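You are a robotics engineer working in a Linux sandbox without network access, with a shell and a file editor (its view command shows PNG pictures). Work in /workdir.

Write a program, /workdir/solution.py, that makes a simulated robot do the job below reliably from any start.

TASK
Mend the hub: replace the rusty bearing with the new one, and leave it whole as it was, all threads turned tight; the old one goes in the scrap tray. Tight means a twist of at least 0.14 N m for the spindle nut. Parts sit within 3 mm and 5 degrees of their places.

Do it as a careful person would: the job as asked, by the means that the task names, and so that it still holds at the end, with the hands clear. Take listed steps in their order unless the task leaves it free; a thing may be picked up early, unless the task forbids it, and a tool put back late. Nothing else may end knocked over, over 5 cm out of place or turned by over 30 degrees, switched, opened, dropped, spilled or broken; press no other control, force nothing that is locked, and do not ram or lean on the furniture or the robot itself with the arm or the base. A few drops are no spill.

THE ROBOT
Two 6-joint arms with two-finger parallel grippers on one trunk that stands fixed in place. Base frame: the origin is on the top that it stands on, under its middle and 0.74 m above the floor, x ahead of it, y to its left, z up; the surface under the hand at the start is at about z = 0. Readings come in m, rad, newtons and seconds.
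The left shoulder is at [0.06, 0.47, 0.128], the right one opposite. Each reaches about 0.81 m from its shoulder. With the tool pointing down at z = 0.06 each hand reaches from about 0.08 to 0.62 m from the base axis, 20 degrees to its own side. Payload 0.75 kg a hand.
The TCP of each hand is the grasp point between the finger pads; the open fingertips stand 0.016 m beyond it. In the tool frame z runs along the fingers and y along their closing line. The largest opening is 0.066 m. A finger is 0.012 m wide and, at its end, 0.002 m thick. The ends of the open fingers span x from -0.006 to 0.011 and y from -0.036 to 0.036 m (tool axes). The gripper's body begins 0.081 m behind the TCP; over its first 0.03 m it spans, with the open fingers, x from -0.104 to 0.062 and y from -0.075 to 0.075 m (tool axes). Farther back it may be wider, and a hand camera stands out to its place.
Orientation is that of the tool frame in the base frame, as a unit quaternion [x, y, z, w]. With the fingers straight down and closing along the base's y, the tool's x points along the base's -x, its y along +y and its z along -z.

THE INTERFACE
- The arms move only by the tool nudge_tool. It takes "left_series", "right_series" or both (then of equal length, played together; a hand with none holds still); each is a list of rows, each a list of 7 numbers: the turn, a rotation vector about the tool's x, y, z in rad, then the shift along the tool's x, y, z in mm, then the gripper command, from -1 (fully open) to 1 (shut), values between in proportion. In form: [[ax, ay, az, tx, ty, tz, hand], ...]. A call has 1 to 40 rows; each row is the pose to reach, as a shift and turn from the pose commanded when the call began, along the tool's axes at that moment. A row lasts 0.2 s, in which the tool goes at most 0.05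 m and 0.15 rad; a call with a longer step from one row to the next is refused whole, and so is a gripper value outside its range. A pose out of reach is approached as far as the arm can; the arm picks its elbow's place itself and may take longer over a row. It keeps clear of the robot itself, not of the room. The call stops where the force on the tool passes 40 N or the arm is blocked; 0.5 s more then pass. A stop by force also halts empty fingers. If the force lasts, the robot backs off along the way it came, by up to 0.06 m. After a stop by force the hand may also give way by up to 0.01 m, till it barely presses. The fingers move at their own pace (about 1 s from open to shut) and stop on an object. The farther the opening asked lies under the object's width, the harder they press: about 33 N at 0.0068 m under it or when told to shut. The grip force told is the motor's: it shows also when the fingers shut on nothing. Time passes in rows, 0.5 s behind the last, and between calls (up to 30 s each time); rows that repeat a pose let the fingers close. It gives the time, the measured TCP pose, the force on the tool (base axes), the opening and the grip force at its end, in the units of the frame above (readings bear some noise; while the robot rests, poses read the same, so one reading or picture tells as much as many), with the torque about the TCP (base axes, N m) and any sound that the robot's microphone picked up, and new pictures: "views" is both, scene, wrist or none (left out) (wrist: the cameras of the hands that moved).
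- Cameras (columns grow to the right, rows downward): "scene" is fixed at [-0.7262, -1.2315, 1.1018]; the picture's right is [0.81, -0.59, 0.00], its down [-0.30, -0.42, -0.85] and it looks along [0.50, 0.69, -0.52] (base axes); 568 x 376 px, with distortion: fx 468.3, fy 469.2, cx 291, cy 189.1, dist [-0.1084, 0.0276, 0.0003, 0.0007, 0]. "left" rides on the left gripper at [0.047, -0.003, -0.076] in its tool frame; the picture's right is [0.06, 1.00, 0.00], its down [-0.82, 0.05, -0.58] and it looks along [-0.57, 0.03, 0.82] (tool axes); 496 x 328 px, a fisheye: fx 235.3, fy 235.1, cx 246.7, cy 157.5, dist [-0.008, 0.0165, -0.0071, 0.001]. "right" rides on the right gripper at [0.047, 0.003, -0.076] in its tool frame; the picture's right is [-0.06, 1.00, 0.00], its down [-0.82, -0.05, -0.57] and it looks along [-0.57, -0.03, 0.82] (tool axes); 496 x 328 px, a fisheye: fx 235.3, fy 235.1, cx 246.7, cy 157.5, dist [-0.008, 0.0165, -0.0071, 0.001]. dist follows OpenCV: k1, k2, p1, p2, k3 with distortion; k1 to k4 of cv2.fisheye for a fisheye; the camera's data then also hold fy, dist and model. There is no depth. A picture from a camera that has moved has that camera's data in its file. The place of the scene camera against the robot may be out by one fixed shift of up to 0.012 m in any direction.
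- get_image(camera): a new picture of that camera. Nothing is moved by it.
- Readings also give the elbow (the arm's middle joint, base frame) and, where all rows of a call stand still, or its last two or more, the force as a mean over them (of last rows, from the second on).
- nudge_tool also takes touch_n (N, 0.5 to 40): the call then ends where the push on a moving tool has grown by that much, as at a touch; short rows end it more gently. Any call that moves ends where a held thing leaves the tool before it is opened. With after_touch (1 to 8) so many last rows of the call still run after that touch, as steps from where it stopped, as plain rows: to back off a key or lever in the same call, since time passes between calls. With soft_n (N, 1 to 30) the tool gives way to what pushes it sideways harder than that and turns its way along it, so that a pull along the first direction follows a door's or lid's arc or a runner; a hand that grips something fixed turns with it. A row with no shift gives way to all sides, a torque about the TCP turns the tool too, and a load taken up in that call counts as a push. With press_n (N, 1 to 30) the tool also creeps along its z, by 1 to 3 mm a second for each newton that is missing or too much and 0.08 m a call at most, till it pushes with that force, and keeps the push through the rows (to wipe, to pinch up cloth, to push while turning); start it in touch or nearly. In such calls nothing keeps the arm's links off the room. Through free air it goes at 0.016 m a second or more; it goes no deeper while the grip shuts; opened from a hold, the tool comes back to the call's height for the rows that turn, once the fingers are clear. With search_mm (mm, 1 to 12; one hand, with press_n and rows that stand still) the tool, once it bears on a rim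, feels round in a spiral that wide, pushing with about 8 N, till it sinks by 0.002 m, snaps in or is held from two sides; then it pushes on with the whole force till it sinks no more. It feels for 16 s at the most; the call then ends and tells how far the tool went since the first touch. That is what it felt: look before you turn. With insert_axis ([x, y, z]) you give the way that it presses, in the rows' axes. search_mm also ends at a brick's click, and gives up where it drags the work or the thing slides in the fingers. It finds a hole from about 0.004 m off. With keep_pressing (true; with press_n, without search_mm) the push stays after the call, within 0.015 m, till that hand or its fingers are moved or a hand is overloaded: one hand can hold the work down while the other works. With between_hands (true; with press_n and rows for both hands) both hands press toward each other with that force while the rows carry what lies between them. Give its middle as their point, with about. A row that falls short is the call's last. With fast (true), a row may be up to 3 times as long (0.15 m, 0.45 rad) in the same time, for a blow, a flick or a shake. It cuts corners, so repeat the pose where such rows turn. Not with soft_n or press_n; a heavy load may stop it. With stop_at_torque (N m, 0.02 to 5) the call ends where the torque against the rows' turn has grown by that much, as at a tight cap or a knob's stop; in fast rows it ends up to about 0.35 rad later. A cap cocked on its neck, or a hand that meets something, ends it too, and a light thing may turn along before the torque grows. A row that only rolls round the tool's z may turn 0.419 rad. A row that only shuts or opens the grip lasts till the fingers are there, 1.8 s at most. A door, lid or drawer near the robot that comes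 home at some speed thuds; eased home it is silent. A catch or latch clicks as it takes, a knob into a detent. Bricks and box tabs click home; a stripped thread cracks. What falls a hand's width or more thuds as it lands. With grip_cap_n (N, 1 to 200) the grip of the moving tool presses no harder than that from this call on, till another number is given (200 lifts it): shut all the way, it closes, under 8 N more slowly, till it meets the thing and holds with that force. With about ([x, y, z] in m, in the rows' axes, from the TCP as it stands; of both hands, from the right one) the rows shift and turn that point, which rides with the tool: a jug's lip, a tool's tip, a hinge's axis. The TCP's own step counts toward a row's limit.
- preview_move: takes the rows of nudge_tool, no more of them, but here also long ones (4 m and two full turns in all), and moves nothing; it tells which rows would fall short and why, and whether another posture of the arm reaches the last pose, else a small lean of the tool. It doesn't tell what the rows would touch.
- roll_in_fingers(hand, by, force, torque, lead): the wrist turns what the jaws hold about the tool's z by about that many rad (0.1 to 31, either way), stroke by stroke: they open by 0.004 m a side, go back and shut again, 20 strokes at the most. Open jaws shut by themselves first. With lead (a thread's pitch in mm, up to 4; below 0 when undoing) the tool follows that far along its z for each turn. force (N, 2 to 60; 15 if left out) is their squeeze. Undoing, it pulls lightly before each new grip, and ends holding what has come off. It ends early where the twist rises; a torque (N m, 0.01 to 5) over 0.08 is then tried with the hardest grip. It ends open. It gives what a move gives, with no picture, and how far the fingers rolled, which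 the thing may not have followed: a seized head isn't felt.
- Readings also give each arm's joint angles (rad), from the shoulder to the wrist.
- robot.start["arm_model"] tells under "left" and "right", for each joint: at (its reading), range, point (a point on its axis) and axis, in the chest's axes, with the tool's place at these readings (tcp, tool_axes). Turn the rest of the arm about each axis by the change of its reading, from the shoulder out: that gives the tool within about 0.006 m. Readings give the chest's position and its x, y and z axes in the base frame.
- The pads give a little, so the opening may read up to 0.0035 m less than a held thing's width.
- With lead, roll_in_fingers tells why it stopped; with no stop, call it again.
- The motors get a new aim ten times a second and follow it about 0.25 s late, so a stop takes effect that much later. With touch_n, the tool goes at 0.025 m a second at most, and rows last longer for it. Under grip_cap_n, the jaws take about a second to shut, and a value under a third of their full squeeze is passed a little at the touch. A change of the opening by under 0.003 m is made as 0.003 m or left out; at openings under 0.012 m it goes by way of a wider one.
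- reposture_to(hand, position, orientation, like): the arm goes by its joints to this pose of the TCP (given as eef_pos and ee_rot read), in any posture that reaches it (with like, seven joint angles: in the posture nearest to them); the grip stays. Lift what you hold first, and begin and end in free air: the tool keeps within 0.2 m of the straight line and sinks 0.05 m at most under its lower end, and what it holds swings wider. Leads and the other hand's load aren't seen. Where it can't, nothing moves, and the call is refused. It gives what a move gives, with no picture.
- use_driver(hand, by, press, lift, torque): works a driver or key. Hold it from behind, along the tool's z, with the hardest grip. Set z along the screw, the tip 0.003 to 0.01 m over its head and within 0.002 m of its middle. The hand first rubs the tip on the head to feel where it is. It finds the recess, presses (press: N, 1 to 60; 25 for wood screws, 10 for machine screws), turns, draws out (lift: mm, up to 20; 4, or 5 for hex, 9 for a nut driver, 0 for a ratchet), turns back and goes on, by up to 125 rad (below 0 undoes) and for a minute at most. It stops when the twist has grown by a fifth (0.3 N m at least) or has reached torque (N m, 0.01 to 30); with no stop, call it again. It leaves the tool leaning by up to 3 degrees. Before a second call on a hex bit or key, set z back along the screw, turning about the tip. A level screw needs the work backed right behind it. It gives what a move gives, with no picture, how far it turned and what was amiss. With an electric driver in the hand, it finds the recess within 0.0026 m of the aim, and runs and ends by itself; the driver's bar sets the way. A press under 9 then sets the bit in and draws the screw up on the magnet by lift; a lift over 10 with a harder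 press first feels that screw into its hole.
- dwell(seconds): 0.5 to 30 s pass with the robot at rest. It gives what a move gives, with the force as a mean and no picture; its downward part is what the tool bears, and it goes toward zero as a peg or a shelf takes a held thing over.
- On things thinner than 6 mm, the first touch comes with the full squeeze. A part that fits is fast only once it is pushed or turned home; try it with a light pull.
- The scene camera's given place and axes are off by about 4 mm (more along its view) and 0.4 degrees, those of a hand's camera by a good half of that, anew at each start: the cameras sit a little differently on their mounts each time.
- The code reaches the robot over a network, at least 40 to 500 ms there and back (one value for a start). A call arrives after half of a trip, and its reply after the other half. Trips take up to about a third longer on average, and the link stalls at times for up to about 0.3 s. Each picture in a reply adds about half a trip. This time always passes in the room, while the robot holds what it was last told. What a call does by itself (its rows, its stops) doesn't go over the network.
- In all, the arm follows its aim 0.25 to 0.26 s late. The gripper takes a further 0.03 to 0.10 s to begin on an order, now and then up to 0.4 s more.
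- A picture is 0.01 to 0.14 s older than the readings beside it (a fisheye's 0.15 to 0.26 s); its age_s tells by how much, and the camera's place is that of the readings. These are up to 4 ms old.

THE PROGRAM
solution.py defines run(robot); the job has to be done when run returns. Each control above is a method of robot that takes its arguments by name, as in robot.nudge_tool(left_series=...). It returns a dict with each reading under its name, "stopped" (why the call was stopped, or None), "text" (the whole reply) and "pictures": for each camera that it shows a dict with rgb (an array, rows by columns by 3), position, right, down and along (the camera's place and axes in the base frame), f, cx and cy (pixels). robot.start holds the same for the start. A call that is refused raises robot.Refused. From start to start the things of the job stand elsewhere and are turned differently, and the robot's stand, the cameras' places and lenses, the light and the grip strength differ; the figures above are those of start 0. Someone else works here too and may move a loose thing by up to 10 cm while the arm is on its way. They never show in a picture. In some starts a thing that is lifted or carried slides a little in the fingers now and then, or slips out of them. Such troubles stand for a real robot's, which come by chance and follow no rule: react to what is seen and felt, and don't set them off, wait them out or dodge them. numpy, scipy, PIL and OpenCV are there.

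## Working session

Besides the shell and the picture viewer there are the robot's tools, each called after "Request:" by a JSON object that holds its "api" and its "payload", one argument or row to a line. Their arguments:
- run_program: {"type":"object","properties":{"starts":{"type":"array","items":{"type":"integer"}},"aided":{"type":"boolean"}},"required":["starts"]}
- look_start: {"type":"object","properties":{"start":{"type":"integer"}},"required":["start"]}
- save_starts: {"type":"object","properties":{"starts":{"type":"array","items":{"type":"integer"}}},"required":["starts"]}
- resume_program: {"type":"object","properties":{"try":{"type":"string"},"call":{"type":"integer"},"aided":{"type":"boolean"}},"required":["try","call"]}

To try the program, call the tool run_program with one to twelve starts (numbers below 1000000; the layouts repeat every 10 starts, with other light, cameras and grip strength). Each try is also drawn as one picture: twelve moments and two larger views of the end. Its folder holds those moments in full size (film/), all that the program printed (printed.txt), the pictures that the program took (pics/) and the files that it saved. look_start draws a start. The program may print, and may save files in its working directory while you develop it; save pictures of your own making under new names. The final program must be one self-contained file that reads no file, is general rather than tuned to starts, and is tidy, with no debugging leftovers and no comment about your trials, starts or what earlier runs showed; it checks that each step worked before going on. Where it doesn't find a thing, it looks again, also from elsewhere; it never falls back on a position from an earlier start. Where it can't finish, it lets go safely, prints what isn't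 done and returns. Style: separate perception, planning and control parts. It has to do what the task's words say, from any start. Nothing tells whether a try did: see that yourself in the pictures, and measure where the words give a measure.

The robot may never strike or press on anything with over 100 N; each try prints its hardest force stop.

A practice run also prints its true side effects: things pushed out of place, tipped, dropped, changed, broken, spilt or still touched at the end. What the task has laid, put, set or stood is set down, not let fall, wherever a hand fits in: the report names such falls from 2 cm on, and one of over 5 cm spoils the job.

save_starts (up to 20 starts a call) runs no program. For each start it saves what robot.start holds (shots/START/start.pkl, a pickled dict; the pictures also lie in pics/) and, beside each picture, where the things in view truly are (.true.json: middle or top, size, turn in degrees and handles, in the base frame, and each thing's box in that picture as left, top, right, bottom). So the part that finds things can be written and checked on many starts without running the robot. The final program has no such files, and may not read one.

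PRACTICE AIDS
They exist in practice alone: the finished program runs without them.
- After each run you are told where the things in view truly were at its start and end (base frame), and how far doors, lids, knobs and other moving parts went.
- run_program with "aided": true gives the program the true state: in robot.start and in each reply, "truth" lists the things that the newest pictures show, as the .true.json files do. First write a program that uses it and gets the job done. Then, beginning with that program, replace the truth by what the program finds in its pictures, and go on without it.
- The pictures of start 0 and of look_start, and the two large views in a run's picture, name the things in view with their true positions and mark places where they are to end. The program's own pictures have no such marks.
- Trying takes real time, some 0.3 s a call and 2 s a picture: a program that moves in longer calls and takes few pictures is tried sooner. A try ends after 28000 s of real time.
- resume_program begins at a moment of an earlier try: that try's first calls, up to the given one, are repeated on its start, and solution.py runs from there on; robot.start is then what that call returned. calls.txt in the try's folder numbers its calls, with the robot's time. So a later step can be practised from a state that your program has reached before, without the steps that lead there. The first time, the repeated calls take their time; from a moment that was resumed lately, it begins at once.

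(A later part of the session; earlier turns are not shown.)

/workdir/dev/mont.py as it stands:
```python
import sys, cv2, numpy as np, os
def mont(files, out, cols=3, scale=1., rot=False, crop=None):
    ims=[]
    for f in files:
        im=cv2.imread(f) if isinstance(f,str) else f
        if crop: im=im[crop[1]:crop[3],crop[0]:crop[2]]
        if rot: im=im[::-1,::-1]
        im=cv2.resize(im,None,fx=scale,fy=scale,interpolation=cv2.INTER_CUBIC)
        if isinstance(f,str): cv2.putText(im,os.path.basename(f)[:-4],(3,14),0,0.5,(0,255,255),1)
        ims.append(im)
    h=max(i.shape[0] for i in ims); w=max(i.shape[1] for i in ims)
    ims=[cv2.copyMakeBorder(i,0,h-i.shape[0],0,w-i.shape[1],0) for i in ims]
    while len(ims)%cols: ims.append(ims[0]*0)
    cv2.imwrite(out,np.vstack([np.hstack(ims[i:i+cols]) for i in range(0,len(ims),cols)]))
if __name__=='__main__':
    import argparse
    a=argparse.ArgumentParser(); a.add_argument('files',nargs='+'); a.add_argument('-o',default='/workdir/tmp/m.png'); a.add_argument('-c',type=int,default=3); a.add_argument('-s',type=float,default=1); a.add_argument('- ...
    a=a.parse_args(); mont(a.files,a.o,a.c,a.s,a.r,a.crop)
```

```bash
cd /workdir && cat src/40_job.py; cat dev/build.py dev/trace.py dev/s3.py tmp/h1.py
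```

```text
# --------------------------------------------------------------------- job

SEEN = 0.36
TIGHT = 0.42
PITCH = 0.0015


class Dropped(Trouble):
    """A part is no longer in the fingers."""


class Job:
    def __init__(self, robot):
        self.arms = [Arm(robot, side) for side in ("left", "right")]
        self.near = self.arms[0]
        self.axis = self.hub = self.free = self.tray = self.hub_plan = None
        self.fitted = {RUSTY, SPACER, HUB, OUTER, WASHER, NUT, CAP}
        self.loose = {}
        self.loads = {}
        self.stud_homes = {}

    # -- the bench

    def planner(self, without=None):
        posts = [(pose.place, part.radius + 0.005, max(part.height, 0.02))
                 for part, pose in self.loose.items() if part is not without]
        if self.hub_plan and HUB not in self.loose and without is not HUB:
            posts.append((self.hub_plan.spot, HUB.radius + 0.01, HUB.height))
        if without is not HUB:
            posts += [(self.axis, HUB.radius, 0.1), (self.axis, CAP.radius, CAP.seat + CAP.height)]
        return Planner(self.free, self.axis, self.tray, posts)

    def stand_by(self, *arms):
        for arm in arms:
            arm.anchor()
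        rising = {arm: Pose(at_height(arm.pose.place, 0.2), arm.pose.axes) for arm in arms if arm.pose.place[2] < 0.19}
        if rising:
            lead_together(rising, 0.03)
        for arm in arms:
            if arm not in self.loads:
                arm.set_jaws(FULL_OPENING)
        lead_together({arm: leaning(arm, [0.2, arm.outward * 0.33, 0.32]) for arm in arms}, 0.03)

    def find_hub(self):
        lead_together({arm: Pose(at_height(arm.pose.place, max(arm.pose.place[2], 0.32)), arm.pose.axes)
                       for arm in self.arms}, 0.03)
        self.stand_by(*self.arms)
        for x, y in ((0.15, 0.06), (0.25, 0.1), (0.15, 0.22)):
            for arm in self.arms:
                arm.move(leaning(arm, [x, arm.outward * y, 0.32]))
                hub = find_capped_hub(arm.look())
                self.stand_by(arm)
                if hub.score > SEEN:
                    self.hub = arm.levelled(hub)
                    return
        raise Trouble("the hub is not to be seen")

    def calibrate_on_hub(self, arm, hand, capped):
        for radius, lean in ((0.025, 0.06), (0.006, 0.03)):
            arm.settle(hand, 0.002)
            hub = fit_hub(arm.look(), Pose(at_height(self.hub.place, HUB.seat)), radius, 0.6 * radius, lean, capped)
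            if hub.score < SEEN:
                raise Trouble(f"the {arm.side} camera does not make out the hub")
            if self.axis is None:
                self.axis = at_height(arm.levelled(hub).place, 0.0)
            self.hub = Pose(self.axis + HUB.seat * UP, turn(hub.yaw * UP))
            arm.calibrate(hub, self.hub.place)

    def calibrate_on_fixture(self, arm):
        arm.set_jaws(FULL_OPENING)
        for radius, lean in ((0.015, 0.05), (0.004, 0.02)):
            self.travel(arm, self.over_spindle(arm, SPINDLE_TOP + 0.02))
            fixture = fit_fixture(arm.look(), Pose(self.axis), radius, radius, lean)
            if fixture.score < SEEN:
                raise Trouble(f"the {arm.side} camera does not make out the spindle")
            arm.calibrate(fixture, self.axis)

    def survey(self):
        views = []
        for arm in self.arms:
            arm.move(leaning(arm, [self.axis[0], self.axis[1] / 2 + arm.outward * 0.11, 0.32]))
            views.append(arm.look())
            self.stand_by(arm)
            views.append(arm.look())
        self.free = free_wood(views, self.axis)
        tray = find_tray(views)
        if tray.score < 0.6 and self.tray is None:
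            raise Trouble("the scrap tray is not to be seen")
        self.tray = tray if tray.score >= 0.6 else self.tray
        return views

    def spotted(self, views, part):
        allowed = (distance_to(self.free) < 0.03) & ~cells_round(self.axis, PLATE_HALF)
        for other, pose in self.loose.items():
            allowed &= ~cells_round(pose.place, other.radius + 0.01) | (other is part)
        found = [pose for view in views for pose in find_loose(view, part, allowed)[:1]]
        found = [pose for pose in found if pose.score > SEEN]
        if not found:
            return None
        best = max(found, key=lambda pose: pose.score)
        return Pose(at_height(best.place, 0.0), turn(best.yaw * UP))

    def take_stock(self):
        self.find_hub()
        for arm in self.arms:
            self.calibrate_on_hub(arm, leaning(arm, at_height(self.hub.place, 0.2) + [0, arm.outward * 0.04, 0]), True)
            self.stand_by(arm)
        self.near = self.nearest_arm(self.axis)
        self.map_bench()

    def map_bench(self):
        views = self.survey()
        fresh = self.spotted(views, FRESH)
        if fresh is None:
            raise Trouble("the new bearing is not to be seen")
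        self.loose[FRESH] = fresh
        for part, pose in self.loose.items():
            self.free |= cells_round(pose.place, part.radius + 0.015) & ~tray_cells(self.tray)
        self.plan_hub()

    def plan_hub(self):
        self.hub_plan = self.planner(without=HUB).hub_parking(self.arms, self.hub)
        fresh = self.loose.pop(FRESH)
        cleared = self.planner(without=HUB).hub_parking(self.arms, self.hub)
        self.loose[FRESH] = fresh
        if cleared.cost < self.hub_plan.cost - 0.25:
            self.hub_plan = cleared
            arm = self.nearest_arm(fresh.place)
            self.pick_up(arm, FRESH)
            self.park(arm, FRESH)
            self.stand_by(arm)

    def nearest_arm(self, place):
        return min(self.arms, key=lambda arm: apart(arm.chain.shoulder, place))

    # -- one hand and a small part

    def over_spindle(self, arm, tips):
        return grasp_over(self.axis, tips, arm.chain.facing(self.axis))

    def travel(self, arm, goal, within=0.0008):
        """Up, across above all that stands on the spindle, and down to a goal."""
        start = arm.pose
        if apart(goal.place, start.place) > 0.03:
            for other in self.arms:
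                if other is not arm and other.pose.place[2] < 0.28:
                    self.stand_by(other)
            top = max([SPINDLE_TOP] + [part.seat + part.height for part in self.fitted])
            hang = max(FINGER_REACH, self.loads[arm][1].place[2] if arm in self.loads else 0.0)
            start, end = (Pose(at_height(pose.place, max(pose.place[2], top + hang + 0.018)), pose.axes)
                          for pose in (start, goal))
            for pose in (start, self.planner().detour(arm, start, end), end):
                arm.move(pose)
                self.check_hold(arm)
        arm.settle(goal, within)
        self.check_hold(arm)

    def check_hold(self, arm):
        if arm in self.loads and arm.opening < self.loads[arm][0].width - 0.006:
            part = self.loads.pop(arm)[0]
            raise Dropped(f"the {part.name} slipped from the fingers")

    def close_on(self, arm, part, pose):
        arm.jaws(0.0)
        if not -0.003 < arm.opening - part.width < 0.005:
            return False
        held = arm.pose.local(pose)
        self.loads[arm] = part, replace(held, place=held.place * [1, 0, 1])
        return True

    def gauge(self, arm):
        """Look how the part lies in the fingers."""
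        self.check_hold(arm)
        part, held = self.loads[arm]
        guess = arm.pose.carry(held)
        shape = replace(part.shape, period=0.0)
        seen = fit(arm.look(), shape, guess, 0.004, 0.003, 0.02)
        if seen.score > SEEN:
            self.loads[arm] = part, arm.pose.local(seen)

    def hand_for(self, arm, foot, yaw):
        """The hand's pose that stands its load upright with its foot at a place."""
        held, axes = self.loads[arm][1], hand_axes(yaw)
        lean = turn_vector(turn_between(axes @ held.axes[:, 2], UP))
        axes = turn(lean * (norm(lean) > 0.05)) @ axes
        return Pose(foot - axes @ held.place, axes)

    def load_height(self, arm):
        return arm.pose.apply(self.loads[arm][1].place)[2]

    def let_go(self, arm, spare=0.016):
        part, held = self.loads.pop(arm)
        arm.ease()
        pose = arm.pose.carry(held)
        arm.jaws(arm.opening + spare)
        arm.move(arm.pose.shifted((part.height - part.grip + 0.012) * UP), 0.01)
        return pose

    def set_down(self, arm, spot):
        part = self.loads[arm][0]
        yaw = self.planner(without=part).best_yaw(arm, spot, max(part.grip, 0.0), part.width + 0.016)
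        self.travel(arm, self.hand_for(arm, spot + 0.018 * UP, yaw), 0.002)
        if not arm.lower(arm.aim.place[2] - 0.04):
            raise Trouble(f"nothing takes the {part.name}")
        self.check_hold(arm)
        return self.let_go(arm)

    def park(self, arm, part):
        pose = self.set_down(arm, self.planner(without=part).parking(arm, part))
        self.loose[part] = Pose(pose.place, turn(pose.yaw * UP))

    def pick_up(self, arm, part):
        for _ in range(4):
            pose = self.loose[part]
            opening = min(part.width + 0.028, FULL_OPENING)
            yaw = self.planner(without=part).best_yaw(arm, pose.place, max(part.grip, 0.0), opening,
                                                      pose.yaw if part is NUT else None)
            arm.set_jaws(FULL_OPENING)
            for above, radius in ((0.045, 0.025), (0.01, 0.005)):
                self.travel(arm, grasp_over(pose.place, part.height + above, yaw), 0.002)
                pose = fit(arm.look(), part.shape, Pose(pose.place), radius, 0.003 + 0.4 * radius, 0.02)
                if pose.score < SEEN:
                    break
                if part is NUT:
                    yaw += wrap(pose.yaw - np.pi / 2 - yaw, np.pi / 3)
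            if pose.score < SEEN:
                self.seek(arm, part)
                continue
            self.loose[part] = pose
            arm.set_jaws(opening)
            if part.grip > 0.004:
                arm.settle(grasp_over(pose.place, part.grip, yaw), step=0.01)
            else:
                arm.settle(grasp_over(pose.place, 0.008, yaw), step=0.01)
                arm.lower(pose.place[2] + FINGER_REACH - 0.012, 0.003)
                arm.ease()
                pose = Pose(at_height(pose.place, arm.pose.place[2] - FINGER_REACH), pose.axes)
            if self.close_on(arm, part, Pose(pose.place, turn(pose.yaw * UP))):
                arm.move(arm.pose.shifted(0.02 * UP), 0.01)
                self.check_hold(arm)
                del self.loose[part]
                return
            arm.jaws(opening)
        raise Trouble(f"the {part.name} could not be picked up")

    def seek(self, arm, part):
        place = self.loose[part].place
        self.travel(arm, grasp_over(place, 0.2, hand_yaw(arm.pose.axes)), 0.01)
        pose = self.spotted([arm.look()], part)
        if pose is None:
            self.stand_by(arm)
            pose = self.spotted(self.survey(), part)
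        if pose is None:
            raise Trouble(f"the {part.name} is not to be seen")
        self.loose[part] = pose

    def pull_off(self, arm, part):
        """Grip a part on the spindle and draw it up and off."""
        seat = Pose(self.axis + part.seat * UP)
        opening = 0.036 if part is WASHER else min(part.width + 0.028, FULL_OPENING)
        for _ in range(4):
            arm.set_jaws(opening)
            self.travel(arm, self.over_spindle(arm, max(part.seat + part.height, 0.112 * (part is WASHER)) + 0.006))
            if part is WASHER:
                arm.lower(part.seat + FINGER_REACH - 0.008, 0.003)
                arm.ease()
            else:
                arm.settle(self.over_spindle(arm, part.seat + part.grip), step=0.01)
            if self.close_on(arm, part, seat) and self.draw_up(arm):
                self.fitted.discard(part)
                self.gauge(arm)
                return
            self.loads.pop(arm, None)
            arm.ease()
            arm.jaws(opening)
        raise Trouble(f"the {part.name} does not come off")

    def draw_up(self, arm):
        part, start = self.loads[arm][0], arm.pose
        arm.anchor()
        while arm.pose.place[2] < start.place[2] + 0.012:
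            if not arm.lead(arm.aim.shifted(0.004 * UP), 0.004) or arm.opening < part.width - 0.006:
                return False
        clear = SPINDLE_TOP + 0.01 - self.load_height(arm)
        arm.move(Pose(at_height(start.place, arm.pose.place[2] + max(clear, 0.0)), start.axes), 0.008)
        return arm.opening > part.width - 0.006

    def bring_over(self, arm, height, yaw=None):
        yaw = arm.chain.facing(self.axis) if yaw is None else yaw
        self.travel(arm, self.hand_for(arm, self.axis + height * UP, yaw), 0.002)
        self.gauge(arm)
        arm.settle(self.hand_for(arm, self.axis + height * UP, yaw), 0.0006)

    def slide_down(self, arm, height):
        """Lower the load along the spindle till its foot is at a height, feeling past what catches it."""
        part = self.loads[arm][0]
        for _ in range(5):
            arm.lower(arm.aim.place[2] - (self.load_height(arm) - height) - 0.012, 0.003)
            self.check_hold(arm)
            if self.load_height(arm) < height + 0.003:
                return
            down = arm.reading.axes.T @ -UP
            arm.call([[0.0] * 6 + [arm.jaw]] * 3, press_n=8, search_mm=3, insert_axis=down.tolist())
            arm.anchor()
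            if self.load_height(arm) < height + 0.003:
                return
        raise Trouble(f"the {part.name} does not go down the spindle")

    def press_home(self, arm, force=34.0):
        for _ in range(16):
            if arm.force[2] > force or not arm.lead(arm.aim.shifted(-0.002 * UP), 0.002):
                break

    # -- the nut

    def nut_yaw(self, arm, wanted):
        shape = with_tubes(NUT.shape, [(0.0, 0.008, 0.0, SPINDLE_TOP), (0.0226, 0.026, 0.072, 0.112)], NUT.seat)
        arm.set_jaws(FULL_OPENING)
        self.travel(arm, self.over_spindle(arm, 0.145), 0.002)
        nut = fit(arm.look(), shape, Pose(self.axis + NUT.seat * UP), 0.004, 0.008)
        if nut.score < SEEN:
            raise Trouble("the nut is not to be seen")
        return nut, wanted + wrap(nut.yaw - np.pi / 2 - wanted, np.pi / 3)

    def take_nut(self, arm, foot, yaw):
        arm.settle(Pose(self.axis + (foot + NUT.grip + FINGER_REACH) * UP, hand_axes(yaw)), 0.0012)
        return self.close_on(arm, NUT, Pose(self.axis + foot * UP, turn((yaw + np.pi / 2) * UP)))

    def open_nut(self, arm):
        self.loads.pop(arm, None)
        arm.jaws(0.045)

    def undo_nut(self):
        arm = self.near
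        nut, yaw = self.nut_yaw(arm, arm.chain.facing(self.axis) - np.pi / 2)
        arm.set_jaws(0.045)
        arm.move(Pose(arm.pose.place, hand_axes(yaw)))
        for stroke in range(24):
            self.take_nut(arm, NUT.seat + min(stroke, 12) * PITCH / 2, yaw)
            arm.roll(np.pi)
            start = arm.pose
            if stroke >= 8 and arm in self.loads:
< truncated lines 345-394 >
...pose)
        for arm in self.arms:
            arm.jaws(0.0)
            arm.anchor()
        self.check_studs()
        return {arm: stud_grasp(arm, seen[arm], self.hub_plan.angle).place - arm.pose.place for arm in self.arms}

    def check_studs(self):
        if any(abs(arm.opening - HUB.width) > 0.004 for arm in self.arms):
            raise Trouble("a stud of the hub is not in the fingers")

    def hands(self):
        return np.array([arm.pose.place for arm in self.arms])

    def carry(self, places, rounds=1):
        """Bring both hands to their places, without pulling the hub between them."""
        for _ in range(rounds):
            gaps = places - self.hands()
            line = unit(at_height(self.hands()[0] - self.hands()[1], 0.0))
            gaps -= np.outer([1, -1], line) * ((gaps[0] - gaps[1]) @ line) / 2
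            if not lead_together({arm: arm.aim.shifted(gap) for arm, gap in zip(self.arms, gaps)}, 0.008):
                raise Trouble("the hands were stopped with the hub")
            self.check_studs()

    def release_hub(self):
        ease_together(self.arms)
        for arm in self.arms:
            arm.jaws(STUD_OPENING)
        for arm in self.arms:
            arm.move(arm.pose.shifted(0.06 * UP), 0.01)

    def hub_way(self, spot):
        """The hub's foot from high over the spindle to low over its waiting place."""
        away = spot - self.axis
        return [self.axis + HUB_HIGH * UP, self.axis + min(0.09, norm(away)) * unit(away) + HUB_HIGH * UP,
                spot + HUB_LOW * UP]

    def lift_hub(self):
        off = self.grip_hub(self.hub)
        self.stud_homes = self.hands() + list(off.values())
        grips = self.hands() - self.hub.place
        for rise in (0.01, 0.025, 0.05, 0.075):
            self.carry(grips + self.hub.place + rise * UP)
        for foot in self.hub_way(self.hub_plan.spot):
            self.carry(grips + foot)
        self.fitted -= {HUB, OUTER}
        self.carry(grips + self.hub_plan.spot + 0.025 * UP, 2)
        if not lower_together(self.arms, 0.06, 0.004):
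            raise Trouble("nothing takes the hub")
        lead_together({arm: arm.aim.shifted(-0.004 * UP) for arm in self.arms}, 0.004)
        self.loose[HUB] = Pose(at_height((self.hands() - grips).mean(axis=0), 0.0), self.hub.axes)
        self.release_hub()
        self.stand_by(*self.arms)

    def refit_hub(self):
        off = self.grip_hub(self.loose[HUB])
        grips = self.stud_homes - list(off.values()) - self.hub.place
        start = self.hands()
        for rise in (0.012, 0.035):
            self.carry(start + rise * UP)
        for foot in self.hub_way(at_height(self.loose.pop(HUB).place, 0.0))[::-1]:
            self.carry(grips + foot)
        self.carry(grips + self.axis + (SPINDLE_TOP + 0.006) * UP, 3)
        for foot in (0.112, 0.08):
            self.carry(grips + self.axis + foot * UP, 2)
        lower_together(self.arms, 0.07, 0.004)
        lead_together({arm: arm.aim.shifted(-0.004 * UP) for arm in self.arms}, 0.004)
        if (self.hands() - grips).mean(axis=0)[2] > HUB.seat + 0.005:
            raise Trouble("the hub does not go down")
        self.fitted |= {HUB, OUTER}
        self.release_hub()
        self.stand_by(*self.arms)

    # -- the steps

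    def remove_cap(self):
        self.travel(self.near, self.over_spindle(self.near, 0.165), 0.003)
        self.calibrate_on_hub(self.near, self.over_spindle(self.near, 0.165), True)
        self.pull_off(self.near, CAP)
        self.park(self.near, CAP)

    def remove_nut(self):
        self.undo_nut()
        self.park(self.near, NUT)

    def remove_washer(self):
        self.pull_off(self.near, WASHER)
        self.park(self.near, WASHER)

    def remove_hub(self):
        self.stand_by(self.near)
        self.map_bench()
        self.lift_hub()

    def remove_spacer(self):
        self.calibrate_on_fixture(self.near)
        self.pull_off(self.near, SPACER)
        self.park(self.near, SPACER)

    def scrap_rusty(self):
        arm = self.nearest_arm(self.tray.place)
        self.calibrate_on_fixture(arm)
        self.pull_off(arm, RUSTY)
        pose = self.set_down(arm, self.tray.place + TRAY_FLOOR * UP)
        self.loose[RUSTY] = pose

    def fit_fresh(self):
        arm = self.nearest_arm(self.loose[FRESH].place)
        self.calibrate_on_fixture(arm)
        self.pick_up(arm, FRESH)
        self.bring_over(arm, SPINDLE_TOP + 0.008)
        arm.settle(self.hand_for(arm, self.axis + 0.068 * UP, arm.chain.facing(self.axis)), 0.0006, 0.008)
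        self.slide_down(arm, FRESH.seat + 0.008)
        self.press_home(arm)
        self.fitted.add(FRESH)
        self.let_go(arm)

    def fit_ring(self, part):
        self.pick_up(self.near, part)
        self.bring_over(self.near, SPINDLE_TOP + 0.006)
        self.slide_down(self.near, part.seat)
        self.fitted.add(part)
        self.let_go(self.near, 0.005 if part is WASHER else 0.016)

    def fit_spacer(self):
        self.fit_ring(SPACER)

    def fit_washer(self):
        self.fit_ring(WASHER)

    def fit_nut(self):
        self.pick_up(self.near, NUT)
        self.run_nut_on()

    def fit_cap(self):
        arm = self.near
        self.pick_up(arm, CAP)
        self.bring_over(arm, SPINDLE_TOP + 0.006)
        arm.lower(CAP.seat + CAP.grip + FINGER_REACH - 0.01, 0.003)
        self.press_home(arm)
        self.fitted.add(CAP)
        self.let_go(arm)
        self.stand_by(arm)

    def steps(self):
        return [self.take_stock, self.remove_cap, self.remove_nut, self.remove_washer, self.remove_hub,
                self.remove_spacer, self.scrap_rusty, self.fit_fresh, self.fit_spacer, self.refit_hub,
                self.fit_washer, self.fit_nut, self.fit_cap]


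def run(robot):
    job = Job(robot)
    try:
        for step in job.steps():
            step()
    except Trouble as trouble:
        print("Not done:", trouble)
"""build.py [final | dev [LAST] | resume RUN STEP [LAST]]"""
import sys,glob,base64,zlib,re
src=''.join(open(f).read() for f in sorted(glob.glob('/workdir/src/*.py'))); a=sys.argv[1:]
if a[0]!='final':
    resume=None; last=int(a[1]) if a[0]=='dev' and len(a)>1 else int(a[3]) if len(a)>3 else 99
    if a[0]=='resume':
        resume=base64.b64encode(zlib.compress(open(f'/workdir/runs/{a[1]}/state_{int(a[2]):02d}.pkl','rb').read())).decode()
        print([l for l in open(f'/workdir/runs/{a[1]}/printed.txt') if l.startswith(f'=== step {a[2]} ')])
    src+=open('/workdir/dev/trace.py').read()+f'\nRESUME={resume!r}\nLAST={last}\n'
open('/workdir/solution.py','w').write(src); compile(src,'s','exec'); print('built',len(src.split('\n')),'lines')


# ===== development tracing (not part of the final program) =====
import pickle, io, base64, zlib, traceback, functools, json
np.set_printoptions(precision=4, suppress=True, linewidth=220)
class D:
    calls=0; truth={}; job=None; last=None; log=[]; depth=0; pic=None; wrench=[]
def mm(v): return np.round(np.asarray(v)*1000,1)
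def say(*a): print('%4d'%D.calls,' '*D.depth,*a)
class Spy:
    def __init__(s,robot): s.robot=robot; s.start=robot.start; s.Refused=robot.Refused
    def __getattr__(s,name):
        f=getattr(s.robot,name)
        def call(**kw):
            r=f(**kw); D.calls+=1
            if r.get('truth') and r.get('pictures'): D.truth={t['name']:t for t in r['truth'] if 'centre' in t}
            if r.get('pictures'): D.pic=D.calls
            ex=[l for l in r['text'].split('\n') if not l.startswith(('left','right','chest','time')) and 'stops so' not in l and l.strip()]
            if name!='get_image' and (ex or r['stopped']): say('!!',r['stopped'],*[e[:260] for e in ex])
            return r
        return call
class _P(pickle.Pickler):
    def persistent_id(s,o):
        if isinstance(o,Spy): return 'robot'
        if isinstance(o,type) and globals().get(o.__name__) is o and o.__module__==Pose.__module__: return o.__name__
        if isinstance(o,Part): return [k for k,v in globals().items() if v is o][0]
class _U(pickle.Unpickler):
    def persistent_load(s,k): return D.spy if k=='robot' else globals()[k]
NAMES={'cap':'red grease cap','nut':'spindle nut','washer':'spindle washer','outer bearing':'small outer bearing','hub':'four-stud hub','spacer':'bearing spacer','rusty bearing':'rusty bearing','new bearing':'new bearing'}
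def brief(x):
    if isinstance(x,Pose): return 'P(%s tilt %.1f yaw %.0f s%.2f)'%(mm(x.place),np.degrees(min(x.tilt,np.pi-x.tilt)),np.degrees(x.yaw),x.score)
    if isinstance(x,Part): return x.name
    if isinstance(x,Arm): return x.side
    if isinstance(x,np.ndarray): return str(mm(x).tolist()) if x.size<8 else 'arr'
    if isinstance(x,(float,np.floating)): return '%.4g'%x
    if isinstance(x,(tuple,list)): return '('+' '.join(brief(v) for v in x[:4])+')'
    if isinstance(x,dict): return '{'+' '.join(brief(k)+':'+brief(v) for k,v in x.items())+'}'
    if isinstance(x,(View,Shape)): return ''
    return str(x)
def state(a): return '%s %s off%s F%s Tz%.2f w%.4f'%(a.side[0],mm(a.pose.place),mm(a.pose.place-a.aim.place),a.force.round(0),a.torque[2],a.opening)
def near_truth(p):
    out=[]
    for n,t in D.truth.items():
        foot=np.array(t['centre'])-[0,0,t['size'][2]/2]
        if norm(foot-p.place)<0.022 and 'tray' not in n: out.append('%s d%s t%s y%s'%(n[-12:],mm(p.place-foot),t['tilt'],t['yaw']))
    return ' | '.join(out)
def traced(owner,name,kind):
    f=owner[name] if isinstance(owner,dict) else getattr(owner,name)
    @functools.wraps(f)
    def g(*a,**k):
        if kind=='job': say('>',name,*[brief(x) for x in a[1:]]); D.depth+=1
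        if kind=='fit': D.fitting=getattr(D,'fitting',0)+1
        c0=D.calls
        try: r=f(*a,**k)
        finally:
            if kind=='job': D.depth-=1
            if kind=='fit': D.fitting-=1
        if kind=='job' and r is not None: say('<',name,brief(r))
        if kind=='arm': say('.',name,'n%d'%(D.calls-c0),brief(r) if r is not None else '',state(a[0]))
        if kind=='both': say('.',name,'n%d'%(D.calls-c0),brief(r) if r is not None else '',*[state(x) for x in D.job.arms])
        if kind=='step' and (len(a[0])>1 or max(norm(x.aim.place-x.pose.place) for x in a[0])<0.06) and a[1]<0.0045: say('  ..',*[state(x) for x in a[0]])
        if kind=='fit' and not D.fitting:
            p=r[0] if isinstance(r,list) and r else r
            if isinstance(p,Pose):
                say('~',name,'pic',D.pic,brief(p),near_truth(p))
                if isinstance(a[0],View): D.log.append(dict(pic=D.pic,name=name,camera=vars(a[0].camera),pose=vars(p),args=[(vars(x) if isinstance(x,(Pose,Shape)) else x.name if isinstance(x,Part) else x) for x in a[1:] if not isinstance(x,np.ndarray)],usable=np.packbits(a[0].usable>0)))
        return r
    if isinstance(owner,dict): owner[name]=g
    else: setattr(owner,name,g)
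QUIET={'planner','nearest_arm','over_spindle','check_hold','hand_for','load_height','check_studs','hands','hub_way','steps','travel','carry','open_nut','take_nut','close_on'}
for _c in [c for c in list(globals().values()) if isinstance(c,type) and c.__module__==Pose.__module__ and c.__name__ not in('Pose','View','Shape','Part','Chain','Arm','Planner','HubPlan','D','Spy','_P','_U') and not issubclass(c,Exception)]:
    for _n,_f in list(vars(_c).items()):
        if callable(_f) and not _n.startswith('_') and _n not in QUIET: traced(_c,_n,'job')
        if _n=='carry': traced(_c,_n,'both')
for _n in('settle','lower','jaws','roll','ease'): traced(Arm,_n,'arm')
for _n in('fit','fit_hub','fit_fixture','find_capped_hub','find_loose','find_tray'): traced(globals(),_n,'fit')
traced(globals(),'lead_together','step')
def run(robot):
    D.spy=Spy(robot); first=0
    if RESUME:
        first,D.calls,job=_U(io.BytesIO(zlib.decompress(base64.b64decode(RESUME)))).load()
    else: job=Job(D.spy)
    D.job=job
    try:
        for i,step in enumerate(job.steps()):
            if i<first: continue
            if i>LAST: break
            keep={a:a.reply for a in job.arms}
            for a in job.arms: a.reply={'stopped':None,'text':''}
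            with open('state_%02d.pkl'%i,'wb') as f: _P(f).dump((i,D.calls,job))
            print('=== step',i,'after call',D.calls,'time',keep[job.arms[0]].get('time_s'))
            step()
        print('=== finished')
    except Trouble as t:
        print('=== TROUBLE',t)
    except Exception: print('=== CRASH',traceback.format_exc())
    finally: pickle.dump(D.log,open('fits.pkl','wb'))
import pickle
def run(robot):
    arms=[Arm(robot,s) for s in('left','right')]; log=[]
    lead_together({a:Pose(at_height(a.pose.place,.32),a.pose.axes) for a in arms},.03)
    lead_together({a:Pose(np.array([.14,a.outward*.3,.3]),hand_axes(0)) for a in arms},.03)
    L,R=arms
    L.move(Pose(np.array([.14,.05,.18]),hand_axes(-1.38))); R.move(Pose(np.array([.3,-.4,.2]),hand_axes(0)))
    base={a:a.chain.inverse(a.command,a.angles) for a in arms}
    def note(tag,r):
        for a in arms:
            a.read(r); J=a.chain.forward(a.angles)[1]
            log.append((tag,a.side,r['time_s'],a.chain.inverse(a.command,a.angles),a.angles.copy(),np.array(r[a.side+'_joint angles'])[JOINTS],-J.T@np.r_[a.force,a.torque],a.pose.place,a.force))
    def to(d,tag):
        play({a:[a.chain.forward(base[a]+d)[0]] for a in arms}); note(tag,L.reply)
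    amp=np.array([12,36,22,16,16,16])*1e-3
    tri=lambda t:(2/np.pi)*np.arcsin(np.sin(t))
    for k in range(1,49): to(amp*tri(k*2*np.pi/32+np.array([0,0,np.pi,0,0,0]))*[1,1,1,1,1,1],'tri')
    to(amp*[1,1,1,1,1,1],'edge')
    for k in range(5): note('dwell',robot.dwell(seconds=2))
    to(-amp,'edge')
    for k in range(4):
        for a in arms: a.jaws(.03 if k%2==0 else .06)
        note('jaws',R.reply)
    to(amp,'edge')
    for k in range(4):
        rows=[[0,0,(-1)**k*min(i,4)*.35,0,0,0,L.jaw] for i in range(1,7)]
        r=robot.nudge_tool(left_series=rows,right_series=rows)
        for a in arms: a.command=a.command.carry(Pose(np.zeros(3),turn([0,0,rows[-1][2]])))
        note('roll',r)
    pickle.dump(log,open('log.pkl','wb'))
import pickle,glob,numpy as np
np.set_printoptions(precision=2, suppress=True, linewidth=200)
for f in sorted(glob.glob('/workdir/runs/033_*/log.pkl')):
    log=pickle.load(open(f,'rb'))
    for side in('left','right'):
        L=[l for l in log if l[1]==side]; T=[l for l in L if l[0]=='tri']
        lag=np.array([l[3]-l[4] for l in T]); tau=np.array([l[6] for l in T])
        out=[]
        for j in range(6):
            A=np.c_[tau[:,j],np.ones(len(T))]; c=np.linalg.lstsq(A,lag[:,j],rcond=None)[0]; out.append([1/c[0],c[1]*1000,(lag[:,j]-A@c).std()*1000,np.percentile(tau[:,j],90),np.percentile(tau[:,j],10)])
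        out=np.array(out).T
        print(f.split('/')[-2],side,'kp',out[0],'sag',out[1],'res',out[2],'\n      hi',out[3],'lo',out[4])
    if 'start3' in f:
        for l in log:
            if l[1]=='left': print(l[0],l[2],'lag',(l[3]-l[4])*1000,'q',(l[4]-log[0][4])*1000,'tau',l[6])
```

```bash
cd /workdir && sed -n 335,400p src/40_job.py; ls runs/033_start0; cat runs/033_start0/printed.txt | tail -20; cat dev/last.sh
```

```text
    def undo_nut(self):
        arm = self.near
        nut, yaw = self.nut_yaw(arm, arm.chain.facing(self.axis) - np.pi / 2)
        arm.set_jaws(0.045)
        arm.move(Pose(arm.pose.place, hand_axes(yaw)))
        for stroke in range(24):
            self.take_nut(arm, NUT.seat + min(stroke, 12) * PITCH / 2, yaw)
            arm.roll(np.pi)
            start = arm.pose
            if stroke >= 8 and arm in self.loads:
                arm.move(start.shifted(0.008 * UP), 0.004)
                if arm.pose.place[2] > start.place[2] + 0.0055 and arm.opening > NUT.width - 0.003:
                    arm.move(start.shifted(0.02 * UP), 0.005)
                    self.fitted.discard(NUT)
                    self.gauge(arm)
                    return
                arm.ease()
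            self.open_nut(arm)
            arm.roll(-np.pi)
        raise Trouble("the nut does not come off")

    def run_nut_on(self):
        arm = self.near
        yaw = arm.chain.facing(self.axis) + np.pi / 2
        self.bring_over(arm, SPINDLE_TOP + 0.006, yaw)
        self.slide_down(arm, 0.119)
        for stroke in range(24):
            before = hand_yaw(arm.pose.axes)
            if not arm.roll(-np.pi, stop_at_torque=0.2):
                break
            foot = max(arm.pose.place[2] - FINGER_REACH - NUT.grip, NUT.seat + 0.001)
            self.open_nut(arm)
            arm.roll(np.pi)
            self.take_nut(arm, foot, yaw)
        else:
            raise Trouble("the nut does not run down")
        for _ in range(30):
            if arm.torque[2] > TIGHT:
                break
            arm.roll(-0.02)
        self.fitted.add(NUT)
        self.let_go(arm)

    # -- the hub, which takes both hands

    def grip_hub(self, hub):
        seen = dict.fromkeys(self.arms, hub)
        for arm in self.arms:
            if arm.pose.place[2] < 0.28:
                self.stand_by(arm)
        for above, radius in ((0.075, 0.02), (0.03, 0.005), (0.0, 0.0)):
            for arm in self.arms:
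                arm.set_jaws(FULL_OPENING if above > 0.05 else STUD_OPENING)
                arm.settle(stud_grasp(arm, seen[arm], self.hub_plan.angle).shifted(above * UP),
                           0.002 if above else 0.001, 0.03 if above else 0.01)
                if above:
                    pose = fit_hub(arm.look(), Pose(seen[arm].place), radius, 0.003 + 0.4 * radius)
                    if pose.score < SEEN:
                        raise Trouble("the hub is not to be seen")
                    seen[arm] = arm.levelled(pose)
        for arm in self.arms:
            arm.jaws(0.0)
            arm.anchor()
        self.check_studs()
        return {arm: stud_grasp(arm, seen[arm], self.hub_plan.angle).place - arm.pose.place for arm in self.arms}

calls.txt
film
film.png
pics
printed.txt
solution.py
Traceback (most recent call last):
  File "solution.py", line 948, in run
    to(-amp,'edge')
    ~~^^^^^^^^^^^^^
  File "solution.py", line 942, in to
    play({a:[a.chain.forward(base[a]+d)[0]] for a in arms}); note(tag,L.reply)
    ~~~~^^^^^^^^^^^^^^^^^^^^^^^^^^^^^^^^^^^^^^^^^^^^^^^^^^^
  File "solution.py", line 892, in play
    reply = arms[0].robot.nudge_tool(**series)
Refused: row 1 steps farther than a row can; nothing moved
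cd /workdir; cd $(ls -d runs/*/ | tail -1); pwd; tail -1 calls.txt; [ -n "$P" ] && cut -c1-230 printed.txt; python3 /workdir/dev/mont.py $(ls pics/*.png | grep -v 000_) "$@"
```

```bash
cd /workdir && cat runs/032_start3/printed.txt | cut -c1-220 | head -150
```

```text
=== step 0 after call 0 time 0.0
   0  > take_stock
   0   > find_hub
   1    > stand_by left right
   4    ~ find_capped_hub pic 4 P([174.4  54.8  37.4] tilt 0.4 yaw 43 s0.52) our-stud hub d[14.4  4.8 -2.6] t0 y90.0
   4    > stand_by left
   5   > calibrate_on_hub left P([175.6  96.5 200. ] tilt 28.1 yaw -100 s0.00) True
   7    . settle n2  l [175.9  96.1 199.6] off[ 0.3 -0.4 -0.4] F[-4. 10. -5.] Tz0.11 w0.0661
   8    ~ fit_hub pic 8 P([165.5  54.8  37.2] tilt 2.0 yaw 42 s0.55) our-stud hub d[ 5.5  4.8 -2.8] t0 y90.0
  10    . settle n2  l [176.3  96.6 200.3] off[0.7 0.1 0.3] F[  6. -10.   3.] Tz-0.05 w0.0661
  11    ~ fit_hub pic 11 P([159.9  54.2  40.1] tilt 0.2 yaw 43 s0.56) our-stud hub d[-0.1  4.2  0.1] t0 y90.0
  11   > stand_by left
  12   > calibrate_on_hub right P([159.8  14.1 200. ] tilt 28.1 yaw 100 s0.00) True
  14    . settle n2  r [160.3  14.6 198.4] off[ 0.5  0.5 -1.6] F[ 3.  1. -4.] Tz0.07 w0.0661
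  15    ~ fit_hub pic 15 P([154.4  53.   46.6] tilt 2.3 yaw -45 s0.62) our-stud hub d[-5.6  3.   6.6] t0 y90.0
  16    . settle n1  r [158.   14.5 200.5] off[-1.8  0.4  0.5] F[ 4. 14.  3.] Tz0.09 w0.0661
  17    ~ fit_hub pic 17 P([160.   54.7  40.3] tilt 0.2 yaw -45 s0.59) our-stud hub d[-0.   4.7  0.3] t0 y90.0
  17   > stand_by right
  18   > map_bench
  18    > survey
  20     > stand_by left
  24     > stand_by right
  26     ~ find_tray pic 26 P([  25.3 -188.5    0. ] tilt 0.0 yaw 101 s1.10) 
  26    < survey (   )
  26    > spotted (   ) new bearing
  26     ~ find_loose pic 26 P([218.4 187.4  -0.1] tilt 0.0 yaw 0 s0.69) new bearing d[ 6.4  2.4 -0.1] t0 y31.0
  26     ~ find_loose pic 26 P([204.  183.7  -2.5] tilt 0.0 yaw -0 s0.64) new bearing d[-8.  -1.3 -2.5] t0 y31.0
  26     ~ find_loose pic 26 P([  5.  -15.5  -0. ] tilt 0.0 yaw 0 s0.24) 
  26     ~ find_loose pic 26 P([ -28.  -139.    -0.2] tilt 0.0 yaw 0 s0.27) 
  26    < spotted P([218.4 187.4   0. ] tilt 0.0 yaw 0 s0.00)
  26    > plan_hub
=== step 1 after call 26 time 49.4
  26  > remove_cap
  30   . settle n1  l [160.4  51.7 179.1] off[-0.   0.  -1.9] F[-3. 14. -5.] Tz0.07 w0.0661
  30   > calibrate_on_hub left P([160.4  51.6 181. ] tilt 0.0 yaw 104 s0.00) True
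  31    . settle n1  l [159.   51.4 179.8] off[-1.4 -0.3 -1.2] F[-0. -1. -5.] Tz0.05 w0.0661
  32    ~ fit_hub pic 32 P([160.   55.1  42.4] tilt 1.6 yaw 43 s0.63) our-stud hub d[-0.   5.1  2.4] t0 y90.0
  34    . settle n2  l [160.4  51.6 181. ] off[ 0. -0.  0.] F[-1.  1.  4.] Tz0.01 w0.0661
  35    ~ fit_hub pic 35 P([159.9  54.2  40.1] tilt 0.0 yaw 43 s0.62) our-stud hub d[-0.1  4.2  0.1] t0 y90.0
  35   > pull_off left cap
  41    . settle n6  l [161.1  52.7 163.7] off[ 0.8  1.  -0.3] F[  3. -16.   1.] Tz-0.08 w0.0661
  44    . settle n3  l [159.9  51.8 133.5] off[-0.4  0.1 -0.5] F[ 2. -9. -1.] Tz-0.06 w0.0661
  45    . jaws n1  l [160.2  51.9 133.8] off[-0.1  0.2 -0.2] F[ 3. -4. -2.] Tz0.00 w0.0426
  45    > draw_up left
  46       .. l [159.7  53.  133.9] off[-0.5  1.1 -3.9] F[ -2.   7. -12.] Tz-0.06 w0.0426
  47     !! None heard: pop
  47       .. l [159.8  52.3 138.8] off[-0.4  0.4 -3. ] F[ 0. -0. -7.] Tz0.00 w0.0426
  48       .. l [159.8  52.2 142.1] off[-0.4  0.3 -3.7] F[ 1. -0. -8.] Tz-0.02 w0.0426
  49       .. l [159.8  51.3 146.3] off[-0.4 -0.6 -3.5] F[-0.  2. -6.] Tz-0.05 w0.0426
  50    < draw_up True
  50    > gauge left
  51     ~ fit pic 51 P([159.5  54.9 132.8] tilt 0.3 yaw 0 s0.63) d grease cap d[-0.5  3.9  0.3] t0 y90.0
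  51   > park left cap
  51    > set_down left [100.0, 190.0, 0.0]
  55     . settle n1  l [ 99.4 187.6  45.1] off[-0.4 -0.4  0.5] F[-0. -2.  6.] Tz0.02 w0.0426
  56       .. l [ 99.3 187.3  41.3] off[-0.5 -0.7  0.7] F[-0. -1.  5.] Tz0.00 w0.0426
  57       .. l [ 99.4 188.2  37.3] off[-0.4  0.2  0.7] F[-0. -2.  5.] Tz0.05 w0.0426
  58       .. l [ 99.5 188.4  33.8] off[-0.3  0.4  1.2] F[-1. -0.  6.] Tz0.03 w0.0426
  59       .. l [ 99.3 188.1  29.1] off[-0.5  0.1  0.5] F[ 0. -2.  6.] Tz0.01 w0.0426
  60       .. l [ 99.5 188.1  26.3] off[-0.3  0.1  1.7] F[-1. -1. 12.] Tz0.01 w0.0426
  61       .. l [ 99.5 187.   26.1] off[-0.3 -1.   5.5] F[-1.  8. 26.] Tz0.05 w0.0426
  61     . lower n6 True l [ 99.5 187.   26.1] off[-0.3 -1.   5.5] F[-1.  8. 26.] Tz0.05 w0.0426
  61     > let_go left
  62      . ease n1  l [ 99.6 187.   26.1] off[0.1 0.  0. ] F[-1. -4.  0.] Tz-0.01 w0.0426
  63      . jaws n1  l [100.1 186.6  25.9] off[ 0.6 -0.4 -0.2] F[ 1. -6. -0.] Tz0.03 w0.0585
  64     < let_go P([ 99.8 188.6  -0.5] tilt 1.0 yaw -20 s0.63)
  64    < set_down P([ 99.8 188.6  -0.5] tilt 1.0 yaw -20 s0.63)
=== step 2 after call 64 time 129.8
  64  > remove_nut
  64   > undo_nut
  64    > nut_yaw left -2.906
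  68     . settle n1  l [160.9  51.4 161.7] off[ 0.6 -0.3  0.7] F[-1.  2. -6.] Tz0.01 w0.0661
  69     ~ fit pic 69 P([159.5  54.4 110.6] tilt 0.0 yaw 27 s0.63) uter bearing d[-0.5  4.4 20.6] t0 y90.0 | indle washer d[-0.5  4.4  4.1] t0 y90.0 | spindle nut d[-0.5  4.4  0.6] t0 y90.0
  69    < nut_yaw (P([159.5  54.4 110.6] tilt 0.0 yaw 27 s0.63) -3.201)
  72    . settle n2  l [159.9  53.1 131.2] off[ 0.2 -1.  -0.3] F[-3. 12. -4.] Tz-0.01 w0.0448
  73    . jaws n1  l [159.7  53.2 131.3] off[-0.  -0.9 -0.2] F[-2. 13.  0.] Tz0.01 w0.0277
  74    . roll n1 True l [159.2  53.3 131.8] off[0. 0. 0.] F[-4. 20. -0.] Tz-0.07 w0.0277
  75    . jaws n1  l [159.2  51.5 129.9] off[ 0.  -1.8 -1.9] F[-4. 13. -2.] Tz-0.04 w0.0448
  76    . roll n1 True l [159.8  49.3 130. ] off[0. 0. 0.] F[-0. -1.  2.] Tz0.06 w0.0448
  78    . settle n2  l [159.5  54.4 132.8] off[-0.2  0.3  0.5] F[ 1.  1. -5.] Tz-0.05 w0.0448
  79    . jaws n1  l [159.7  53.4 133.9] off[-0.  -0.7  1.6] F[ 0.  1. -6.] Tz0.00 w0.0277
  80    . roll n1 True l [159.4  53.3 134.4] off[0. 0. 0.] F[ 2. -3.  0.] Tz-0.06 w0.0277
  81    . jaws n1  l [158.8  51.8 134.8] off[-0.6 -1.5  0.4] F[ 0. -4. -3.] Tz-0.01 w0.0448
  82    . roll n1 True l [159.6  50.4 136.9] off[0. 0. 0.] F[ 2. -8. -0.] Tz0.06 w0.0448
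  85    . settle n3  l [159.8  54.2 133.4] off[0.1 0.1 0.4] F[ 1. -5. -3.] Tz-0.02 w0.0448
  86    . jaws n1  l [159.7  53.4 133.9] off[-0.  -0.7  0.9] F[-1. -1. -7.] Tz0.01 w0.0277
  87    . roll n1 True l [159.4  53.3 134.7] off[0. 0. 0.] F[-0.  0. -3.] Tz-0.03 w0.0277
  88    . jaws n1  l [159.5  53.1 135. ] off[ 0.1 -0.2  0.3] F[-0. -2. -5.] Tz0.02 w0.0448
  89    . roll n1 True l [160.1  53.2 136.2] off[0. 0. 0.] F[-1.  4. -6.] Tz0.06 w0.0448
  90    . settle n1  l [159.9  53.4 134.5] off[ 0.2 -0.7  0.7] F[  3. -11.   4.] Tz0.03 w0.0448
  91    . jaws n1  l [159.8  53.3 132.9] off[ 0.1 -0.8 -0.9] F[  3. -14.   1.] Tz-0.01 w0.0277
  92    . roll n1 True l [159.3  53.3 133.4] off[0. 0. 0.] F[ 1. -6. -0.] Tz-0.05 w0.0277
  93    . jaws n1  l [158.9  53.5 133.4] off[-0.4  0.2  0. ] F[ 1. -6. -1.] Tz-0.05 w0.0448
  94    . roll n1 True l [159.4  55.3 133.5] off[0. 0. 0.] F[-0. -2. -3.] Tz0.06 w0.0448
 100    . settle n6  l [159.5  52.8 135.9] off[-0.2 -1.3  1.4] F[  3. -15.   2.] Tz-0.01 w0.0448
 101    . jaws n1  l [159.6  53.3 136. ] off[-0.1 -0.8  1.5] F[ 2. -8. -1.] Tz0.00 w0.0277
 102    . roll n1 True l [159.7  53.3 136.3] off[0. 0. 0.] F[  3. -12.  -0.] Tz-0.06 w0.0277
 103    . jaws n1  l [159.9  53.5 136.3] off[0.2 0.2 0. ] F[  2. -11.  -1.] Tz-0.07 w0.0448
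 104    . roll n1 True l [160.4  54.3 136.5] off[0. 0. 0.] F[ 1. -5. -2.] Tz0.04 w0.0448
 110    . settle n6  l [160.3  54.2 135.7] off[0.6 0.1 0.4] F[ 1.  1. -7.] Tz-0.01 w0.0448
 111    . jaws n1  l [160.3  53.1 136.2] off[ 0.6 -1.   0.9] F[ 0.  0. -7.] Tz-0.02 w0.0277
 112    . roll n1 True l [158.9  53.3 137. ] off[0. 0. 0.] F[ 0. -5. -1.] Tz-0.07 w0.0277
 113    . jaws n1  l [159.   53.2 137.3] off[ 0.1 -0.1  0.3] F[ 1. -5. -3.] Tz-0.07 w0.0448
 114    . roll n1 True l [159.1  53.1 139.5] off[0. 0. 0.] F[-1.  3. -5.] Tz0.03 w0.0448
 115    . settle n1  l [159.2  54.  135.1] off[-0.5 -0.1 -0.9] F[ 2. -3.  5.] Tz0.00 w0.0448
 116    . jaws n1  l [159.3  53.4 133.4] off[-0.4 -0.7 -2.6] F[-0. -4.  7.] Tz0.06 w0.0277
 117    . roll n1 True l [159.7  53.4 134. ] off[0. 0. 0.] F[ 1. -5. 10.] Tz-0.05 w0.0277
 118    . jaws n1  l [159.7  53.6 133.6] off[ 0.   0.2 -0.4] F[-2.  1.  3.] Tz-0.03 w0.0448
 119    . roll n1 True l [160.6  54.8 132.9] off[0. 0. 0.] F[-1.  0.  3.] Tz0.07 w0.0448
 120    . settle n1  l [159.6  54.4 137. ] off[-0.1  0.3  0.2] F[-0.  1. -6.] Tz-0.01 w0.0448
 121    . jaws n1  l [159.6  53.3 137.6] off[-0.1 -0.8  0.8] F[ 2. -4. -5.] Tz0.00 w0.0277
 122    . roll n1 True l [159.7  53.5 138.2] off[0. 0. 0.] F[ 2. -7. -0.] Tz-0.02 w0.0277
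 123    . jaws n1  l [159.7  53.4 138.4] off[ 0.  -0.1  0.2] F[ 1. -7. -2.] Tz0.00 w0.0448
 124    . roll n1 True l [159.4  52.8 139.3] off[0. 0. 0.] F[-0. -2. -3.] Tz0.05 w0.0448
 126    . settle n2  l [159.4  54.8 137.6] off[-0.3  0.7  0.1] F[-1.  2. -6.] Tz-0.03 w0.0448
 127    . jaws n1  l [159.5  53.6 137.8] off[-0.2 -0.5  0.3] F[-1. -0. -3.] Tz-0.01 w0.0277
 128    . roll n1 True l [159.9  53.5 138.8] off[0. 0. 0.] F[-0. -4. -3.] Tz-0.09 w0.0277
 129      .. l [159.9  53.6 138.9] off[ 0.   0.1 -7.9] F[ -2.   5. -22.] Tz-0.06 w0.0277
 130    . ease n1  l [159.9  53.5 138.9] off[ 0.  -0.1  0. ] F[  3. -12.   8.] Tz-0.05 w0.0277
 131    . jaws n1  l [159.9  53.9 138.9] off[0.  0.3 0. ] F[ 1. -1. -1.] Tz0.01 w0.0448
 132    . roll n1 True l [160.3  53.4 138.4] off[0. 0. 0.] F[ 1. -2.  0.] Tz0.02 w0.0448
 133    . settle n1  l [160.1  53.6 138.3] off[ 0.4 -0.5  0. ] F[ 2. -5.  0.] Tz0.04 w0.0448
 134    . jaws n1  l [158.9  53.6 138.2] off[-0.8 -0.5 -0.1] F[ 1. -2.  0.] Tz-0.05 w0.0277
 135    . roll n1 True l [160.3  53.3 138.9] off[0. 0. 0.] F[ 0. -0.  0.] Tz-0.06 w0.0277
 136      .. l [160.4  53.3 139. ] off[ 0.1  0.  -7.9] F[ -0.   4. -25.] Tz0.04 w0.0277
 137    . ease n1  l [160.3  53.2 139. ] off[-0.1 -0.1  0. ] F[ 1. -7.  3.] Tz0.06 w0.0277
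 138    . jaws n1  l [159.6  53.4 138.7] off[-0.8  0.1 -0.3] F[ 1. -5.  2.] Tz-0.04 w0.0448
 139    . roll n1 True l [159.7  53.9 138.3] off[0. 0. 0.] F[ 3. -9.  3.] Tz0.03 w0.0448
 140    . settle n1  l [160.2  54.3 138.1] off[ 0.5  0.2 -0.9] F[  4. -12.   1.] Tz0.01 w0.0448
 141    . jaws n1  l [160.2  53.4 138.1] off[ 0.5 -0.7 -0.9] F[  3. -13.  -1.] Tz0.01 w0.0277
 142    . roll n1 True l [159.4  53.3 138.9] off[0. 0. 0.] F[  3. -14.   2.] Tz-0.09 w0.0277
 143      .. l [159.4  53.2 139.1] off[ 0.  -0.1 -7.8] F[ -2.   5. -29.] Tz-0.04 w0.0277
 144    . ease n1  l [159.4  53.2 139.1] off[0. 0. 0.] F[ 1. -4. -1.] Tz0.01 w0.0277
 145    . jaws n1  l [159.5  53.7 139. ] off[ 0.1  0.5 -0.1] F[ 1. -2.  0.] Tz0.01 w0.0448
 146    . roll n1 True l [159.6  54.2 139. ] off[0. 0. 0.] F[-0. -0. -0.] Tz0.06 w0.0448
 149    . settle n3  l [159.3  54.5 139.6] off[-0.4  0.4 -0.2] F[ 2. -6. -3.] Tz-0.03 w0.0448
 150    . jaws n1  l [160.2  53.4 140.8] off[ 0.5 -0.7  1. ] F[ 1. -3. -7.] Tz-0.03 w0.0277
 151    . roll n1 True l [159.2  53.5 141.5] off[0. 0. 0.] F[  2. -11.  -0.] Tz-0.05 w0.0277
 152      .. l [159.3  53.6 141.5] off[ 0.1  0.1 -8. ] F[ -2.   4. -25.] Tz-0.05 w0.0277
 153    . ease n1  l [159.2  53.5 141.5] off[-0.1 -0.1  0. ] F[ 1. -8.  3.] Tz-0.04 w0.0277
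 154    . jaws n1  l [159.6  53.7 141.5] off[0.3 0.1 0. ] F[ 1. -7.  2.] Tz-0.03 w0.0448
 155    . roll n1 True l [160.1  53.2 140.9] off[0. 0. 0.] F[  1. -10.   3.] Tz0.07 w0.0448
 160    . settle n5  l [159.2  54.6 140.2] off[-0.5  0.5 -0.3] F[-1.  5.  0.] Tz0.01 w0.0448
 161    . jaws n1  l [159.5  53.7 140.1] off[-0.2 -0.4 -0.4] F[1. 2. 3.] Tz0.00 w0.0277
 162    . roll n1 True l [160.   53.8 140.2] off[0. 0. 0.] F[-1.  6. -0.] Tz-0.02 w0.0277
 163      .. l [159.3  55.5 143.9] off[-0.7  1.7 -4.3] F[ 1. -1. -6.] Tz-0.02 w0.0277
 164    . ease n1  l [158.2  56.3 144.2] off[-1.1  0.8  0.3] F[-0. -4.  2.] Tz-0.01 w0.0277
 165    . jaws n1  l [158.3  56.6 144. ] off[-1.   1.1  0.1] F[ 0. -2.  1.] Tz0.01 w0.0448
 166    . roll n1 True l [159.2  55.9 143.9] off[0. 0. 0.] F[ 2. -6.  3.] Tz0.01 w0.0448
 168    . settle n2  l [159.3  54.7 140.6] off[-0.4  0.6  0.1] F[-1.  9. -2.] Tz-0.01 w0.0448
```

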